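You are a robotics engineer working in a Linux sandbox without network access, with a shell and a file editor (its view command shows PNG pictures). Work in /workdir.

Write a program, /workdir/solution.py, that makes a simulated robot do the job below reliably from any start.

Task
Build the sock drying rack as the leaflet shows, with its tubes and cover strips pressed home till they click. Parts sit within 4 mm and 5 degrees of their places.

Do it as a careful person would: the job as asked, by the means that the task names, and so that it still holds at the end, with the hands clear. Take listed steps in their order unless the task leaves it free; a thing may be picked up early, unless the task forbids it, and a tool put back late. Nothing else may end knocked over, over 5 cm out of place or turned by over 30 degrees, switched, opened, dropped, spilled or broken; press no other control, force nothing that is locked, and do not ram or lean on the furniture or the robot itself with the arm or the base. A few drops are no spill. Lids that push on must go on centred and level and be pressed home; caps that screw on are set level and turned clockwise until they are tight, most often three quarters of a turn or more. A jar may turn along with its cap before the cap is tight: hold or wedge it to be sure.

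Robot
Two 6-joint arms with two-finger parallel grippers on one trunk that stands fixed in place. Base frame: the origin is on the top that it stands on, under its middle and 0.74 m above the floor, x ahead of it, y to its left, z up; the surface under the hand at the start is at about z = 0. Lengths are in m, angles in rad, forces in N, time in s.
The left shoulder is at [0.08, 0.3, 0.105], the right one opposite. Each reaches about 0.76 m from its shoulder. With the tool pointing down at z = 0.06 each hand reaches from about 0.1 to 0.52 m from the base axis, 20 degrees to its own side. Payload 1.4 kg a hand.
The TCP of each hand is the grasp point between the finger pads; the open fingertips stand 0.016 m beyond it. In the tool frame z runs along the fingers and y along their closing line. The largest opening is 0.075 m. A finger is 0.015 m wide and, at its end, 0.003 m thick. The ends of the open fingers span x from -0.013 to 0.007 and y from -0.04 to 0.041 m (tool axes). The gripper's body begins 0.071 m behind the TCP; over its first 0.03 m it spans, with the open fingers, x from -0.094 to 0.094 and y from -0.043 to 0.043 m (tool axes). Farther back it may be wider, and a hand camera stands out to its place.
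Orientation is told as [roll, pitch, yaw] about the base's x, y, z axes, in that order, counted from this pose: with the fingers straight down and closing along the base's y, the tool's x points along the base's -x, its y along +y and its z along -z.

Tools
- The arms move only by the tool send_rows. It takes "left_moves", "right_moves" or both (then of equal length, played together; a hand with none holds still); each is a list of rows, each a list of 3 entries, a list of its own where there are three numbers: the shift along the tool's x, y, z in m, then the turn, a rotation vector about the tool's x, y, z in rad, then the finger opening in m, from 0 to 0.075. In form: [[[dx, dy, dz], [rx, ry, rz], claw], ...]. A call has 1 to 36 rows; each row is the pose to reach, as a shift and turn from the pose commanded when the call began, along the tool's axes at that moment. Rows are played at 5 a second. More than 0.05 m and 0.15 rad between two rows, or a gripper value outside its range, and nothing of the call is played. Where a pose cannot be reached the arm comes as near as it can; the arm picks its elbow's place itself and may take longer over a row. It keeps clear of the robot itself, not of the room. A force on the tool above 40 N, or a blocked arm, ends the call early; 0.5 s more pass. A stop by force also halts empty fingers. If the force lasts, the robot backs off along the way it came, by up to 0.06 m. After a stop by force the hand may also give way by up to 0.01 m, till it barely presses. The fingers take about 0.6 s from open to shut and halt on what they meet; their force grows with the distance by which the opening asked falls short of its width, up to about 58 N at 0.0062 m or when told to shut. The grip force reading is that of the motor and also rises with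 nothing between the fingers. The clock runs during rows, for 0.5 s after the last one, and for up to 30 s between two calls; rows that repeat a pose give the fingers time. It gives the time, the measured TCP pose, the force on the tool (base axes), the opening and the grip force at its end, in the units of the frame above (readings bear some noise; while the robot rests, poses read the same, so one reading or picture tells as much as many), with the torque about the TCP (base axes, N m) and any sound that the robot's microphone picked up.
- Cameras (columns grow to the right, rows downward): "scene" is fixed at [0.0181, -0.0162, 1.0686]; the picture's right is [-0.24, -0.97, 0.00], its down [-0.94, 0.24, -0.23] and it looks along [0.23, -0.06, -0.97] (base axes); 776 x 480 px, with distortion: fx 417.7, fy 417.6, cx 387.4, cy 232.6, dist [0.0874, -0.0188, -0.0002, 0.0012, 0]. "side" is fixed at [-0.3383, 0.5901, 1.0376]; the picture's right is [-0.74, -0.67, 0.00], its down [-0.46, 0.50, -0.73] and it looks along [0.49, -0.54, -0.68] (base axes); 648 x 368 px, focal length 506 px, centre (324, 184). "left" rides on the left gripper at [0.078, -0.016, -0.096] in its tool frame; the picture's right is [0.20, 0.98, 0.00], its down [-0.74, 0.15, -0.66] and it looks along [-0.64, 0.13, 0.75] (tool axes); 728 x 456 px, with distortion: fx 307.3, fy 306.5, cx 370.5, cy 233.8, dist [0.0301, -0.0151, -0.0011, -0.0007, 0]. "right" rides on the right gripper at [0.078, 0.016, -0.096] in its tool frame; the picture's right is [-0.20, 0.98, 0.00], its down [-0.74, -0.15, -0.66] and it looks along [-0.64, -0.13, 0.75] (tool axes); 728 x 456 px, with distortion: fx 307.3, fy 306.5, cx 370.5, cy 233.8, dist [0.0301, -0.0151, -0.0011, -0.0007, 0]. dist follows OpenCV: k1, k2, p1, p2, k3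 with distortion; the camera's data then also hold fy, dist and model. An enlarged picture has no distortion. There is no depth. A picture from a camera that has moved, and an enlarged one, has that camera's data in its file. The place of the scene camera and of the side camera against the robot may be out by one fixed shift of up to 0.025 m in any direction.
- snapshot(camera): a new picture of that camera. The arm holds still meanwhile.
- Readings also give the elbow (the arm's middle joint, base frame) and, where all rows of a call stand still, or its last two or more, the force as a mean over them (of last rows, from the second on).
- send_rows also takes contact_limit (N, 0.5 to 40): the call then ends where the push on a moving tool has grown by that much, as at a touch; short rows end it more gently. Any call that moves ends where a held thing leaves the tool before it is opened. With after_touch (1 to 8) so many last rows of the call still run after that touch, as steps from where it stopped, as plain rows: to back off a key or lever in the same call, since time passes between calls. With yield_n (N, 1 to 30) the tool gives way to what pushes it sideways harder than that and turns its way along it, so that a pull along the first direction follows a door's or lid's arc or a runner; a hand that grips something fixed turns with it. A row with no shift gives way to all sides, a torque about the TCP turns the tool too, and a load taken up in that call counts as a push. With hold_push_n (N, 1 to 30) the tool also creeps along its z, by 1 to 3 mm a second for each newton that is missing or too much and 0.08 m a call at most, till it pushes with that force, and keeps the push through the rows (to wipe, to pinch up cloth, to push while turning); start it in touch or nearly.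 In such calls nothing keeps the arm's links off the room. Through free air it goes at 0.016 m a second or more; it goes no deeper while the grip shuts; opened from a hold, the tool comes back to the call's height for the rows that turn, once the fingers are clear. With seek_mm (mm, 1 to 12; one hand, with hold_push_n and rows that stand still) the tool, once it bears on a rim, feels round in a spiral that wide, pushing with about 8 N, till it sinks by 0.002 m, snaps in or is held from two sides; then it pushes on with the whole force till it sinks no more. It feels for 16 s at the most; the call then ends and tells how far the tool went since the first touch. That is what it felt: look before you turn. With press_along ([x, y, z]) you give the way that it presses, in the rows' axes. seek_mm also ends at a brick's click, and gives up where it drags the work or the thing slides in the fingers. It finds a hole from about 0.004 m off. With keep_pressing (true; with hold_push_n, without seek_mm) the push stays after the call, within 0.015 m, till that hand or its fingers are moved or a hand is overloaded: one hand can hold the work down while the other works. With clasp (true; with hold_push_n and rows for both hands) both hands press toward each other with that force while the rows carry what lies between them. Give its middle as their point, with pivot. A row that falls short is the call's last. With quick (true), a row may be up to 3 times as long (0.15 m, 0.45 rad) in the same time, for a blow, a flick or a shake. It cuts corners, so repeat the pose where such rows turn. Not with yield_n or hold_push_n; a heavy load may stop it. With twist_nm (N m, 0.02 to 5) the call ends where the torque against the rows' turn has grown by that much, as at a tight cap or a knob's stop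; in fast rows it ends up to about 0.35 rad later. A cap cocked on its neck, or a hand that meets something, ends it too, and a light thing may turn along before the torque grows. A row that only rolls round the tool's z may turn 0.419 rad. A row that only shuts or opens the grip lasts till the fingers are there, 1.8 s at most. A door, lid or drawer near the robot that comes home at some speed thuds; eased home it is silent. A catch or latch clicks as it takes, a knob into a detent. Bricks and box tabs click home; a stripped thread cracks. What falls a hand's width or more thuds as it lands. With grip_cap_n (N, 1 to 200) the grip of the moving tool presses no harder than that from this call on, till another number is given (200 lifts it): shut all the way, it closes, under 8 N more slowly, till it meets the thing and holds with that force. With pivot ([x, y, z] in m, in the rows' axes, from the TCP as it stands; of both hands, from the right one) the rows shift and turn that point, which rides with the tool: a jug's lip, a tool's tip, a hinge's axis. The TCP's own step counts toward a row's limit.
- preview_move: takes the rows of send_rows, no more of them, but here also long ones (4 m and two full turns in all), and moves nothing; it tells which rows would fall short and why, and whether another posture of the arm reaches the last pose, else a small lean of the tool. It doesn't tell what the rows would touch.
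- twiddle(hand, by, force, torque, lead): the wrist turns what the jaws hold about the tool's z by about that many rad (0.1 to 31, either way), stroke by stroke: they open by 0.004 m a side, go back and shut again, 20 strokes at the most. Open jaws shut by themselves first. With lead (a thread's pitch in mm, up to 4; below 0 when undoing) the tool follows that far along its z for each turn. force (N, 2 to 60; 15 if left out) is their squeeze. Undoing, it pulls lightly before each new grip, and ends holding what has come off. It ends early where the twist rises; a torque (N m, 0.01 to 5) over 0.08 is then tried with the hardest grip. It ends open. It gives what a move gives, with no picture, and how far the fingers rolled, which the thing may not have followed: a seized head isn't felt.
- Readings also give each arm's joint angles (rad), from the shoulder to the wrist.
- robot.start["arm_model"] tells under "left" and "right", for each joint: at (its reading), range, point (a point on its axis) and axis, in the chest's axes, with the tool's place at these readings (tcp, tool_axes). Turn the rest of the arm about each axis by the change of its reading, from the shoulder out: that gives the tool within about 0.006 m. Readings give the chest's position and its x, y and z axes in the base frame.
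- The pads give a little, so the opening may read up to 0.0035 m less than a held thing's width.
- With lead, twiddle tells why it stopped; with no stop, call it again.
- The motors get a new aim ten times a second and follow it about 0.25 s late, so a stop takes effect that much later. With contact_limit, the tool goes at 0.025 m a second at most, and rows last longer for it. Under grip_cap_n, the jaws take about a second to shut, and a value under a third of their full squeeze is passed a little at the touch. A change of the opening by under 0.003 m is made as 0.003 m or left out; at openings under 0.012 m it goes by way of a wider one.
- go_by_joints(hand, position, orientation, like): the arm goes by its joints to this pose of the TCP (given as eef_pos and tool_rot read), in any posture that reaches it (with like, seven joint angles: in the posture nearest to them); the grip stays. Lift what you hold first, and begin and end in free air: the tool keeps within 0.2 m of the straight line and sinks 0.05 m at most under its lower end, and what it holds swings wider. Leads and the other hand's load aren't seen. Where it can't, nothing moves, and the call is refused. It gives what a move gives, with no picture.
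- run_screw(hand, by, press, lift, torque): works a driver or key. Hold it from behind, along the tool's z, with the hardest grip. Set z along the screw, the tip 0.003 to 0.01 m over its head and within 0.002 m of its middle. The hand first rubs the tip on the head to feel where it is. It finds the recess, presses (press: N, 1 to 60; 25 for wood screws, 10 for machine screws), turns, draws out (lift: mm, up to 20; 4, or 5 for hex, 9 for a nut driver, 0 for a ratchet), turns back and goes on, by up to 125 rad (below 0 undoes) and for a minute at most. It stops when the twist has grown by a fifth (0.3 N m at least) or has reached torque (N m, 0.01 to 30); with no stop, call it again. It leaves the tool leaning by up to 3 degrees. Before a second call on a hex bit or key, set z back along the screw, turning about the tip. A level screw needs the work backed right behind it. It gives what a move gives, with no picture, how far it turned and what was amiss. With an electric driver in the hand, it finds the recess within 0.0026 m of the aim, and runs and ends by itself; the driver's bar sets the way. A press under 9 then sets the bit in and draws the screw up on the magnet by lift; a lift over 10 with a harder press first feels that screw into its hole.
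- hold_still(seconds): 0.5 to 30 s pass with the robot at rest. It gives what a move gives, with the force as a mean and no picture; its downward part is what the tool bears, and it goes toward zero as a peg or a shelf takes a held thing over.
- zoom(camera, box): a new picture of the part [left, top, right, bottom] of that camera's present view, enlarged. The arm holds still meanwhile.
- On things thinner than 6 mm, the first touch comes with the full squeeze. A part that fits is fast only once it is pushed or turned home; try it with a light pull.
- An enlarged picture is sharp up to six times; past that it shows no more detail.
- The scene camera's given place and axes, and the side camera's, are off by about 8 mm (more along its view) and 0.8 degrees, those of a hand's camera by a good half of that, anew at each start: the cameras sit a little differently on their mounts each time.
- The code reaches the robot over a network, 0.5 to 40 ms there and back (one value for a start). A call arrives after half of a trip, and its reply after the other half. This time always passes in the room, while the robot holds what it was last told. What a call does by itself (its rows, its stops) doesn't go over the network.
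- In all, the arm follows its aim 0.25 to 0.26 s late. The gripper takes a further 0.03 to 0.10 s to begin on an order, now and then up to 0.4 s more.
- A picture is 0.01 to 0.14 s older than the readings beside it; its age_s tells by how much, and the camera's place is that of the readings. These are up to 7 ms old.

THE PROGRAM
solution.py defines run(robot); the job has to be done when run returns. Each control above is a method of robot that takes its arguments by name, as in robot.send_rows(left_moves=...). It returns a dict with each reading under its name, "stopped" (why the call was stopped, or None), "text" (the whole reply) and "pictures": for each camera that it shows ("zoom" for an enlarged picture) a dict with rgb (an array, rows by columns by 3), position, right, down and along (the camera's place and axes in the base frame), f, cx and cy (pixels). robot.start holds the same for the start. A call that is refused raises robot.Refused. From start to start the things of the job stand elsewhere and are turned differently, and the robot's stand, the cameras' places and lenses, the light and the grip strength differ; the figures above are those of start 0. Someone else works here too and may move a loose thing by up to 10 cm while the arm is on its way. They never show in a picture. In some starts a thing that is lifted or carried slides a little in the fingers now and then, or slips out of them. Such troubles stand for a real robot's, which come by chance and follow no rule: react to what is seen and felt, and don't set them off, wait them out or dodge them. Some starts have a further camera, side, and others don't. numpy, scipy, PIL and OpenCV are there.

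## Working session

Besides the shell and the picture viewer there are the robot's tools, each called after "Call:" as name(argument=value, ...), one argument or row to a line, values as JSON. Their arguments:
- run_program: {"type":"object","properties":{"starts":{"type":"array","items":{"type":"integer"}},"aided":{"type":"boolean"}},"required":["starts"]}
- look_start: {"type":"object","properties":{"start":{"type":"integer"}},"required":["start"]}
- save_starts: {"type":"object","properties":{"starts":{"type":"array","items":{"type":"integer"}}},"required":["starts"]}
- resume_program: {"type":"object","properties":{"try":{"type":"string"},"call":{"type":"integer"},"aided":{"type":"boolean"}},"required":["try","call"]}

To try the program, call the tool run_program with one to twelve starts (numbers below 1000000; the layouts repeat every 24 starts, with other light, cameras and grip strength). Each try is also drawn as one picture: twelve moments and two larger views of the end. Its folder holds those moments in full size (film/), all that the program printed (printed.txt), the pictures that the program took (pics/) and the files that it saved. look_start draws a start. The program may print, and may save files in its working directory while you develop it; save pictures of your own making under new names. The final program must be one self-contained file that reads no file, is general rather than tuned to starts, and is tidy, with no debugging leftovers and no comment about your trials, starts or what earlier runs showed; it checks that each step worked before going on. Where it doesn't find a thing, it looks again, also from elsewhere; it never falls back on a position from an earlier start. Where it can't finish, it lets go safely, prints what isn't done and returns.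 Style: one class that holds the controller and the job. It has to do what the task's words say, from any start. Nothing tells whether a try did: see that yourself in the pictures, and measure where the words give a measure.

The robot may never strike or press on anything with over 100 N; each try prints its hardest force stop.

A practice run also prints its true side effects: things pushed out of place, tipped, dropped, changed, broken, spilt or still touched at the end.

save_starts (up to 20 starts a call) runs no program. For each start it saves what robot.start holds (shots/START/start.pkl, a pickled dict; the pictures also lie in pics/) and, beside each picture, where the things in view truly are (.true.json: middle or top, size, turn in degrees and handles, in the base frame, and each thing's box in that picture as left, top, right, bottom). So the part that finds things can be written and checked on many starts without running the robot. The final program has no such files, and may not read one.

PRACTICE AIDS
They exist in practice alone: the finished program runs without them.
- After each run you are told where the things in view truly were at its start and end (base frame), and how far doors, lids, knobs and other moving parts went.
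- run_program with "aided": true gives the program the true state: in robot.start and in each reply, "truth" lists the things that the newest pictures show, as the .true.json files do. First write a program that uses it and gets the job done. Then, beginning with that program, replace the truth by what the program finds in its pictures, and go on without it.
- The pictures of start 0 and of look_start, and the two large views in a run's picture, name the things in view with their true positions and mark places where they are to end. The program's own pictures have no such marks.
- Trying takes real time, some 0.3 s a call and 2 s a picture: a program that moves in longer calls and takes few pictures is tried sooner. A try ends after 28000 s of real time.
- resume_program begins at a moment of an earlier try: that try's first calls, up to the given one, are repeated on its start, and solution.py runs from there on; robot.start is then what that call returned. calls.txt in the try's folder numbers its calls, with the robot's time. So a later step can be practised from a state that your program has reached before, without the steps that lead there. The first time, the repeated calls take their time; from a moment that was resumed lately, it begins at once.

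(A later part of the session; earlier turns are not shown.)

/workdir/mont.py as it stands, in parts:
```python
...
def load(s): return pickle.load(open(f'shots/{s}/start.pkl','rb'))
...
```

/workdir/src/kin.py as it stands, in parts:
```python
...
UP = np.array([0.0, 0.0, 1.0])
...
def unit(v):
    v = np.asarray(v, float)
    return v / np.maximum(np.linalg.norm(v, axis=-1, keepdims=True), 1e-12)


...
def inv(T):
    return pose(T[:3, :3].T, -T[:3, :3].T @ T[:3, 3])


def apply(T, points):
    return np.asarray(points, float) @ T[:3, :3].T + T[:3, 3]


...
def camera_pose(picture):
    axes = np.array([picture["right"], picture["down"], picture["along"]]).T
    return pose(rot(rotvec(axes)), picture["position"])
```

Call:
run_program(
  starts=[17,7],
  aided=true,
)

```text
start 17: the program ran to its end; ended at 321 s after 232 calls; force stops 0; side effects: none; picture: runs/007_start17/film.png
truly, at the start (base frame, m): rack base middle [0.405, -0.004, 0.017], turned -89.0 degrees; notched rail middle [0.325, -0.43, 0.024], turned -177.0 degrees; notched rail middle [0.394, -0.33, 0.024], turned 9.0 degrees; drying rod middle [0.308, 0.307, 0.023], turned -77.0 degrees; drying rod middle [0.341, 0.315, 0.023], turned -77.0 degrees; drying rod middle [0.374, 0.322, 0.023], turned -77.0 degrees; drying rod middle [0.407, 0.33, 0.023], turned -77.0 degrees; drying rod middle [0.44, 0.337, 0.023], turned -77.0 degrees; drying rod middle [0.473, 0.345, 0.023], turned -77.0 degrees; upright tube middle [0.488, -0.258, 0.085], turned -92.0 degrees; upright tube middle [0.485, -0.318, 0.085], turned -92.0 degrees; upright tube middle [0.483, -0.378, 0.085], turned -92.0 degrees; upright tube middle [0.48, -0.438, 0.085], turned -92.0 degrees; cover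 strip middle [0.161, -0.18, 0.005], turned -168.0 degrees; cover strip middle [0.251, -0.289, 0.005], turned 7.0 degrees; rod rest middle [0.391, 0.326, 0.013], turned -77.0 degrees
truly, at the end (base frame, m): rack base middle [0.405, -0.004, 0.017], turned -89.0 degrees; notched rail middle [0.325, -0.43, 0.024], turned -177.0 degrees; notched rail middle [0.394, -0.33, 0.024], turned 9.0 degrees; drying rod middle [0.308, 0.307, 0.023], turned -77.0 degrees; drying rod middle [0.341, 0.315, 0.023], turned -77.0 degrees; drying rod middle [0.374, 0.322, 0.023], turned -77.0 degrees; drying rod middle [0.407, 0.33, 0.023], turned -77.0 degrees; drying rod middle [0.44, 0.337, 0.023], turned -77.0 degrees; drying rod middle [0.473, 0.345, 0.023], turned -77.0 degrees; upright tube middle [0.488, -0.258, 0.085], turned -92.0 degrees; upright tube middle [0.485, -0.318, 0.085], turned -92.0 degrees; upright tube middle [0.483, -0.378, 0.085], turned -92.0 degrees; upright tube middle [0.48, -0.438, 0.085], turned -92.0 degrees; cover strip middle [0.161, -0.18, 0.005], turned -168.0 degrees; cover strip middle [0.251, -0.289, 0.005], turned 7.0 degrees; small hanger middle [0.262, 0.675, 0.005], turned -90.0 degrees
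 143.3 [-0.3305  1.0337  2.0115] [ 0.8 -7.3  0.6 -1.2 -2.9  2.4] None
fb 144.8 [ 0.3695 -0.0663 -0.4885] [-0.5  1.9  0.1 -1.  -0.7  3.2] None
fb 146.4 [ 0.3695  0.0337 -0.3885] [-0.2  1.8 -0.3 -0.6 -0.5  3.5] None
fb 147.9 [ 0.2695 -0.4663 -0.3885] [-1.3  2.  -0.5 -0.3 -1.3 -3.7] None
fb 149.4 [-0.8062 -1.3379 -2.0706] [-4.5 -2.2 10.1 -6.2  1.6  2.4] None
fb 151.0 [-0.6062 -0.8379 -1.2706] [-3.8  0.7  3.6 -0.6 -1.1  0. ] None
fb 152.5 [-0.0062  0.3621 -0.6706] [-0.1  0.5  1.9 -0.3 -2.3 -0.7] None
fb 154.1 [ 0.6938 -0.0379  1.0294] [ 0.2 -1.9 -0.6 -3.5 -0.8  1. ] None
dither1 12 243.8 [ 0.9764  1.4036 -1.9817] [ 0.7  6.2  1.1 -3.7 -0.7  7.5] None
dither1 12 247.2 [-0.4329 -0.9111 -4.2601] [ 0.9 11.7  0.5  8.7  4.2 -3.5] None
dither1 24 252.9 [ 0.2271  0.8893 -2.2174] [ 1.6  9.2 -2.8  3.8  0.4  5.7] None
dither1 24 258.7 [ 0.2073  1.0741 -0.2037] [ 4.  -1.1  3.1 -4.9  4.   4.5] None
dither2 8 262.8 [-0.9136 -0.4877 -3.3212] [ 0.7  2.8  8.1  0.6  1.1 -0.2] None
dither2 8 266.9 [-0.2341 -0.1256 -2.2731] [0.4 4.  3.4 0.9 0.8 0.2] None
dither2 14 273.5 [ 0.2043 -0.2952 -2.3205] [-0.   2.1  6.5 -3.9  1.9 -0.8] None
dither2 14 280.0 [-0.5031  0.0982 -1.8767] [1.5 2.9 3.1 1.4 1.  1.2] None
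dither3 10 286.9 [-0.908  -0.0706 -2.0873] [ 1.9 -0.2  7.3 -1.1  1.3 -0.6] None
dither3 10 293.9 [-0.1673  0.2915 -2.1906] [ 2.   1.2  6.9 -3.8  1.6 -1.4] None
fb 295.4 [ 0.9333 -0.0361 -1.8185] [ 2.  11.9 -7.2  7.   6.2 -3.4] None
fb 297.0 [ 0.6333  0.7639 -1.9185] [ 2.7 12.5 -7.9  7.3  2.5 -3.5] None
fb 298.5 [-0.4667  0.3639 -2.5185] [2.3 6.2 1.1 4.  1.4 1.1] None
fb 300.0 [-0.2667  0.1639 -2.4185] [ 0.2  5.4  1.7  2.5 -1.7 -1.9] None
fb 301.7 [-0.5673 -2.1943  0.5228] [-1.3  1.2 -4.8  9.7  5.7 -5.8] None
fb 303.3 [-0.1673 -1.6943  0.2228] [-1.6  1.9 -4.1  7.3  4.2 -3.6] None
fb 304.8 [-0.5673 -0.4943 -0.9772] [-0.2  0.9  1.7  2.1 -0.5 -4.2] None
fb 306.4 [ 0.3327 -0.3943  0.7228] [-1.  -0.2 -2.3  0.9  1.3  0.4] None
fb 307.9 [ 1.0676 -0.7996  0.2769] [-4.3 -3.9  4.5 -7.1 -0.8  0.9] None
fb 309.4 [ 0.6676 -0.4996  0.2769] [-2.  -3.8  4.3 -5.9  1.1  1.4] None
fb 311.1 [ 0.2676  0.0004 -0.8231] [ 0.2  4.9 -2.8  3.2  1.4  0.6] None
fb 312.6 [ 0.0676 -0.4996 -2.0231] [-0.8  5.1  1.1  2.6  1.3  0.5] None
fb 314.1 [-1.9215  1.0085 -4.8826] [4.9 7.5 7.4 5.1 0.6 8.7] None
fb 315.7 [-0.9215  1.3085 -4.4826] [4.7 7.7 6.7 0.7 0.3 2.9] None
fb 317.2 [ 0.5785  0.6085 -2.5826] [ 0.4  8.3 -0.2  1.2  0.3  3.9] None
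fb 318.7 [ 0.3785  0.6085 -2.1826] [ 0.6  5.7  1.6 -1.  -1.2 -2. ] None
taken

start 7: the program ran to its end; ended at 318 s after 217 calls; force stops 0; side effects: none; picture: runs/007_start7/film.png
truly, at the start (base frame, m): rack base middle [0.345, -0.034, 0.017], turned -90.0 degrees; notched rail middle [0.452, -0.489, 0.024], turned -88.0 degrees; notched rail middle [0.413, -0.302, 0.024], turned -1.0 degrees; drying rod middle [0.302, 0.312, 0.023], turned -111.0 degrees; drying rod middle [0.334, 0.3, 0.023], turned -111.0 degrees; drying rod middle [0.366, 0.288, 0.023], turned -111.0 degrees; drying rod middle [0.398, 0.276, 0.023], turned -111.0 degrees; drying rod middle [0.429, 0.264, 0.023], turned -111.0 degrees; drying rod middle [0.461, 0.252, 0.023], turned -111.0 degrees; upright tube middle [0.48, -0.243, 0.085], turned -92.0 degrees; upright tube middle [0.479, -0.302, 0.085], turned -91.0 degrees; upright tube middle [0.478, -0.362, 0.085], turned -91.0 degrees; upright tube middle [0.477, -0.422, 0.085], turned -91.0 degrees; cover strip middle [0.12, -0.042, 0.005], turned 179.0 degrees; cover strip middle [0.278, -0.326, 0.005], turned -10.0 degrees; rod rest middle [0.382, 0.282, 0.013], turned -111.0 degrees
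truly, at the end (base frame, m): rack base middle [0.345, -0.034, 0.017], turned -90.0 degrees; notched rail middle [0.452, -0.489, 0.024], turned -88.0 degrees; notched rail middle [0.413, -0.302, 0.024], turned -1.0 degrees; drying rod middle [0.302, 0.312, 0.023], turned -111.0 degrees; drying rod middle [0.334, 0.3, 0.023], turned -111.0 degrees; drying rod middle [0.366, 0.288, 0.023], turned -111.0 degrees; drying rod middle [0.398, 0.276, 0.023], turned -111.0 degrees; drying rod middle [0.429, 0.264, 0.023], turned -111.0 degrees; drying rod middle [0.461, 0.252, 0.023], turned -111.0 degrees; upright tube middle [0.48, -0.243, 0.085], turned -92.0 degrees; upright tube middle [0.479, -0.302, 0.085], turned -91.0 degrees; upright tube middle [0.478, -0.362, 0.085], turned -91.0 degrees; upright tube middle [0.477, -0.422, 0.085], turned -91.0 degrees; cover strip middle [0.12, -0.042, 0.005], turned 179.0 degrees; cover strip middle [0.278, -0.326, 0.005], turned -10.0 degrees; small hanger middle [0.262, 0.675, 0.005], turned -90.0 degrees
45 -0.516 ] [ 4.4 -5.9  8.8 -8.1  2.  -0.5] None
fb 144.4 [-0.1866  1.4445 -2.516 ] [ 1.7  3.   5.7  0.6 -4.9 -1.8] None
fb 146.1 [-0.6866 -0.0555 -2.516 ] [ 1.6  0.9  7.6 -1.9  5.1  1.3] None
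fb 147.6 [-0.3866  1.4445 -1.916 ] [-0.9  0.4  6.6 -0.4 -9.4 -2. ] None
fb 149.2 [-1.2525  1.5223 -4.8963] [ 4.7  6.5  8.9  4.7  2.4 -2.1] None
fb 150.7 [-0.6525  0.2223 -2.9963] [-4.4  2.5  8.  -0.7 -8.4 -2.3] None
fb 152.2 [-1.7525 -0.1777 -0.6963] [-1.9 -4.9  6.6  0.2  1.9  1.3] None
fb 153.8 [-0.2525  0.7223 -0.8963] [-0.4 -0.1  3.2  0.1 -4.7 -2.1] None
dither1 12 241.4 [-0.5338 -1.1674 -1.1729] [-0.4  2.3  0.5  5.4  4.   1.9] None
dither1 12 244.7 [-0.4027 -0.1519 -3.1219] [ 0.2  4.3  6.3 -0.8 -0.8 -2.7] None
dither1 24 250.5 [ 0.5904 -0.2854 -1.3286] [-0.3  2.7  2.2 -2.1  2.  -3.1] None
dither1 24 256.2 [ 0.4947  0.9341 -2.6818] [ 3.3  6.7  2.7 -2.1  3.7  2.3] None
dither2 8 260.4 [-0.5342 -0.1711 -2.5862] [1.1 3.5 4.8 1.5 1.6 0.4] None
dither2 8 264.6 [-0.3084 -0.6143 -3.0252] [-0.7  1.3  9.4 -3.3 -0.1 -3.8] None
dither2 14 271.2 [-0.4074  0.1275 -1.8871] [ 0.3  1.9  4.4 -0.5 -1.   0.7] None
dither2 14 277.8 [-0.1337 -0.298  -2.0981] [-0.3  2.4  4.5 -0.4  0.7  0.9] None
dither3 10 284.7 [ 0.3911 -0.3992 -1.1687] [-0.5  4.4 -1.2  2.3  2.2 -0.6] None
dither3 10 291.7 [-0.1431  0.0282 -2.1373] [ 0.7  4.6  2.   1.4  0.7 -0.3] None
fb 293.2 [-0.8543 -1.1938 -3.7802] [-1.4 -4.8 19.1 -8.8  1.7  3.3] None
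fb 294.8 [-0.6543 -0.9938 -2.1802] [-1.4 -1.9  9.7 -2.6  0.9  1.5] None
fb 296.3 [ 0.0457 -1.0938 -2.3802] [-2.7  2.2  5.8 -1.2 -0.5 -4.6] None
fb 297.9 [1.5457 1.5062 2.5198] [ 1.3  1.9 -9.7 -1.5 -0.   2.9] None
fb 299.4 [ 0.4358  0.2437 -1.4933] [-1.3  1.2  4.6 -5.1 -3.9 -6.6] None
fb 300.9 [-1.0642 -0.7563  0.0067] [-0.1 -0.8 -0.4  5.5  0.5  0.5] None
fb 302.5 [ 0.6358 -0.8563  0.2067] [-3.5 -1.2  1.  -2.1 -0.8 -1.5] None
fb 304.1 [ 0.5358 -0.9563  0.0067] [-4.2 -0.3  0.4 -0.7 -2.1 -1.7] None
fb 305.6 [-1.0473 -0.1497 -1.8258] [ 0.6 -2.8  9.4 -2.9 -1.1  0.3] None
fb 307.1 [-0.9473  0.2503 -1.8258] [ 2.6 -0.6  7.  -1.3  1.5  2.4] None
fb 308.7 [-1.2473  0.1503  0.7742] [ 2.5 -0.8 -3.1  6.1  0.6  1.6] None
fb 310.2 [-0.9473  0.6503  0.7742] [ 3.5 -1.  -2.3  3.4  1.1  2. ] None
fb 311.8 [ 0.2223 -0.3752 -0.1319] [-1.7  2.4 -2.6  2.7 -0.8 -0.2] None
fb 313.3 [ 0.1223  0.0248 -0.2319] [-0.6  2.5 -2.3  2.1 -1.1 -1. ] None
fb 314.9 [-0.1777  0.1248 -0.8319] [ 0.2  0.9  1.8 -0.3 -0.8 -0.2] None
fb 316.4 [-0.3777  0.6248 -0.7319] [ 2.1  1.5  0.8  0.6 -0.   1.5] None
taken
```

```bash
cd /workdir; cut -c1-190 runs/007*/printed.txt | head -30
```

```text
dither1 12 79.1 [-1.2433 -0.5242 -2.3663] [-0.   2.9  3.7  3.2  7.   6.8] None
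dither1 12 82.4 [ 0.3763  0.6679 -2.1079] [ 4.3  6.4  0.4  2.1  3.  -0.6] None
dither1 24 88.1 [ 0.4362 -0.1192 -1.999 ] [ 2.3  5.5  1.6 -1.   4.7  3.4] None
dither1 24 93.9 [-1.3755 -0.5985 -1.711 ] [-2.6  1.5  3.6  2.8  1.8  0.9] None
dither2 8 98.0 [-0.0109  0.0816 -1.7058] [0.8 3.5 2.  0.4 1.1 0. ] None
dither2 8 102.2 [-0.3535 -0.1083 -1.4326] [-0.4  3.   1.6  1.6  0.4 -1. ] None
dither2 14 108.7 [-0.6083  0.0128 -1.6581] [-0.4  1.6  3.8  0.8  1.   1. ] None
dither2 14 115.2 [-1.2802 -0.6983 -1.7924] [-2.9 -0.3  5.9  0.6  1.  -1.9] None
dither3 10 122.2 [-0.9203  0.0559 -0.7957] [-1.  -2.   4.6 -0.2  0.1  0.8] None
dither3 10 129.1 [-0.5231 -0.6519 -1.9031] [-1.5  0.8  5.6 -1.9  1.9 -0.7] None
fb 130.7 [-0.8418 -0.5141 -1.6446] [-1.5  1.   4.1  0.1  4.1  8.7] None
fb 132.4 [-0.9418 -0.9141 -1.4446] [-2.7  0.4  4.2 -0.2  3.2  4.3] None
fb 133.9 [-0.5418 -0.4141 -1.1446] [-0.6  1.5  1.9  1.1  2.8  1.8] None
fb 135.4 [-0.6418 -0.5141 -0.3446] [-3.2 -0.4  1.4  0.8 -1.6  0.1] None
fb 137.0 [ 0.9245 -0.6215 -1.7357] [ 2.4  7.9 -2.   0.8  4.4 -4.7] None
fb 138.5 [-0.2755  0.2785 -2.3357] [1.9 4.7 2.7 2.  2.8 1.4] None
fb 140.1 [1.0245 0.3785 0.8643] [ 1.8  0.3 -2.6 -1.8 -1.7 -1.6] None
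fb 141.8 [-2.1755  1.3785 -2.8357] [ 2.6 -0.8  8.7  4.8  2.7  2.4] None
fb 143.3 [-0.3305  1.0337  2.0115] [ 0.8 -7.3  0.6 -1.2 -2.9  2.4] None
fb 144.8 [ 0.3695 -0.0663 -0.4885] [-0.5  1.9  0.1 -1.  -0.7  3.2] None
fb 146.4 [ 0.3695  0.0337 -0.3885] [-0.2  1.8 -0.3 -0.6 -0.5  3.5] None
fb 147.9 [ 0.2695 -0.4663 -0.3885] [-1.3  2.  -0.5 -0.3 -1.3 -3.7] None
fb 149.4 [-0.8062 -1.3379 -2.0706] [-4.5 -2.2 10.1 -6.2  1.6  2.4] None
fb 151.0 [-0.6062 -0.8379 -1.2706] [-3.8  0.7  3.6 -0.6 -1.1  0. ] None
fb 152.5 [-0.0062  0.3621 -0.6706] [-0.1  0.5  1.9 -0.3 -2.3 -0.7] None
fb 154.1 [ 0.6938 -0.0379  1.0294] [ 0.2 -1.9 -0.6 -3.5 -0.8  1. ] None
dither1 12 243.8 [ 0.9764  1.4036 -1.9817] [ 0.7  6.2  1.1 -3.7 -0.7  7.5] None
dither1 12 247.2 [-0.4329 -0.9111 -4.2601] [ 0.9 11.7  0.5  8.7  4.2 -3.5] None
dither1 24 252.9 [ 0.2271  0.8893 -2.2174] [ 1.6  9.2 -2.8  3.8  0.4  5.7] None
dither1 24 258.7 [ 0.2073  1.0741 -0.2037] [ 4.  -1.1  3.1 -4.9  4.   4.5] None
```

```bash
cd /workdir
cat > t4.py <<'E'
import sys,json; sys.path.insert(0,'src')
from kin import *
p=json.load(open('runs/003_start5/pics/006_zoom.json')); im=cv2.imread('runs/003_start5/pics/006_zoom.png')
C=camera_pose(p)
def hit(u,v,z):
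    d=C[:3,:3]@[(u-p['cx'])/p['f'],(v-p['cy'])/p['f'],1]; return C[:3,3]+d*(z-C[2,3])/d[2]
a,b=hit(84,174,.047),hit(680,280,.047); print(np.linalg.norm(a-b)); c=(a+b)/2; u=unit(b-a); v=np.cross(u,UP)
S=12000; out=[]
for mode in (0,1):
    s,t=np.meshgrid(np.arange(-.115,.01,1/S),np.arange(-.016,.016,1/S) if mode==0 else np.arange(.05,-.005,-1/S))
    c[2]=0
    X=c+s[...,None]*u+(t[...,None]*v+.042*UP if mode==0 else .01*v+t[...,None]*UP)
    X=apply(inv(C),X); o=cv2.remap(im,(p['cx']+p['f']*X[...,0]/X[...,2]).astype('f'),(p['cy']+p['f']*X[...,1]/X[...,2]).astype('f'),cv2.INTER_CUBIC); o=cv2.convertScaleAbs(o,alpha=2.2)
    for k in range(-110,10,10):
        x=int((k/1000+.115)*S); cv2.line(o,(x,0),(x,25),(255,255,255)); cv2.putText(o,str(k),(x,40),0,.4,(255,255,255))
    out.append(o)
cv2.imwrite('v/a.png',np.vstack(out))
p=json.load(open('runs/003_start5/pics/007_zoom.json'))
P=[hit(*x,.034) for x in((263,55),(592,184),(507,408),(170,273))]
print([np.linalg.norm(P[i]-P[i-1]) for i in range(4)])
E
python3 t4.py
```

```text
0.19860181635372
[np.float64(0.15385732561808718), np.float64(0.22555041575720525), np.float64(0.153176418506792), np.float64(0.22578729920376586)]
```

View /workdir/v/a.png

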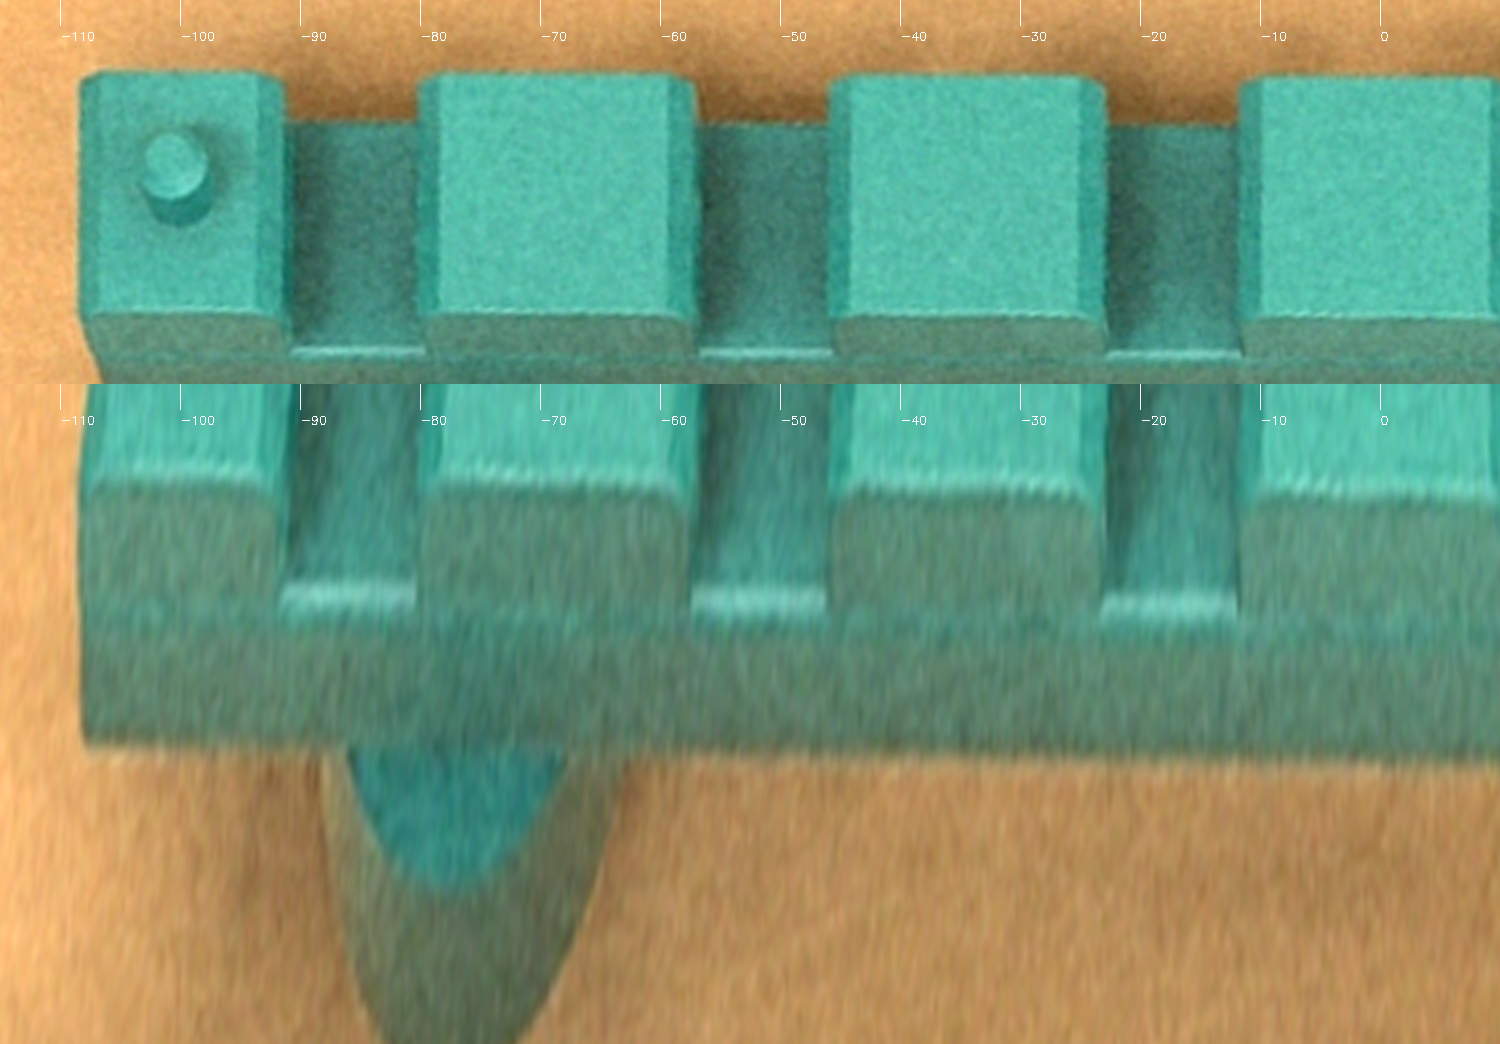

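```bash
cd /workdir; cat > t5.py <<'E'
import sys; sys.path.insert(0,'src')
from kin import *; from mont import load
np.set_printoptions(precision=2,suppress=True,linewidth=160)
tiles=[];hs=[]
for s in range(24):
    d=load(s); o=[]
    for c in('scene','left','right'):
        p=d['pictures'][c]; im=cv2.GaussianBlur(p['rgb'].astype('f'),(0,0),.8); C=camera_pose(p)
        x,y=np.meshgrid(np.arange(.05,.55,.01),np.arange(-.6,.6,.01)); X=apply(inv(C),np.stack([x,y,x*0],-1).reshape(-1,3))
        u=(p['cx']+p['f']*X[:,0]/X[:,2]).astype(int);v=(p['cy']+p['f']*X[:,1]/X[:,2]).astype(int); k=(X[:,2]>0)&(u>=0)&(v>=0)&(u<im.shape[1])&(v<(im.shape[0] if c=='scene' else 170))
        T=np.median(im[v[k],u[k]],0) if k.sum() else np.ones(3); o.append(T.round())
        if c=='scene':
            L=np.log((im+8)/(T+8)); a=L[...,1]-L[...,0]; b=L[...,1]-L[...,2]
            H=np.zeros((200,190,3),np.uint8)+255; H[np.clip((110-b*80).astype(int),0,199),np.clip((60+a*90).astype(int),0,189)]=im[...,::-1]; cv2.line(H,(60,0),(60,200),0);cv2.line(H,(0,110),(200,110),0);cv2.line(H,(0,70),(200,70),(200,200,200));cv2.line(H,(105,0),(105,200),(200,200,200)); hs.append(H)
            tiles.append(cv2.resize(p['rgb'][...,::-1],(380,235),interpolation=cv2.INTER_AREA))
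    print(s,*o)
cv2.imwrite('v/a.png',np.vstack([np.hstack(hs[i:i+8]) for i in(0,8,16)]+[np.hstack(tiles[i:i+4]) for i in(8,12,16,20)]))
E
python3 t5.py
```

```text
0 [113.  83.  60.] [109.  83.  54.] [148. 105.  65.]
1 [112.  82.  56.] [73. 69. 64.] [104.  78.  50.]
2 [146. 111.  75.] [124.  91.  61.] [126. 103.  71.]
3 [124.  96.  71.] [120.  88.  59.] [139. 106.  68.]
4 [118.  85.  60.] [113.  89.  61.] [98. 75. 53.]
5 [107.  81.  54.] [117.  87.  58.] [128.  95.  61.]
6 [136. 101.  72.] [163. 116.  76.] [149. 108.  68.]
7 [116.  89.  67.] [95. 79. 62.] [123.  94.  64.]
8 [142. 102.  69.] [97. 66. 48.] [152. 113.  73.]
9 [112.  91.  63.] [97. 71. 45.] [158. 116.  76.]
10 [143. 104.  71.] [126.  90.  57.] [134.  99.  64.]
11 [109.  83.  59.] [132.  94.  60.] [120.  90.  62.]
12 [121.  94.  72.] [120.  89.  64.] [87. 84. 75.]
13 [119.  89.  58.] [142. 104.  67.] [108.  76.  50.]
14 [118.  94.  68.] [119.  89.  60.] [84. 76. 62.]
15 [155. 112.  75.] [146.  98.  60.] [104.  89.  73.]
16 [119.  94.  68.] [115.  84.  56.] [116.  98.  72.]
17 [146. 114.  91.] [109.  93.  72.] [168. 126.  85.]
18 [119.  91.  63.] [115.  87.  58.] [112.  82.  52.]
19 [128.  99.  79.] [139. 112.  79.] [120.  89.  55.]
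20 [131.  97.  66.] [162. 115.  72.] [165. 139. 101.]
21 [137. 100.  67.] [96. 94. 88.] [123.  96.  72.]
22 [130.  96.  70.] [87. 66. 50.] [107.  90.  65.]
23 [105.  87.  65.] [120.  88.  61.] [104.  79.  53.]
```

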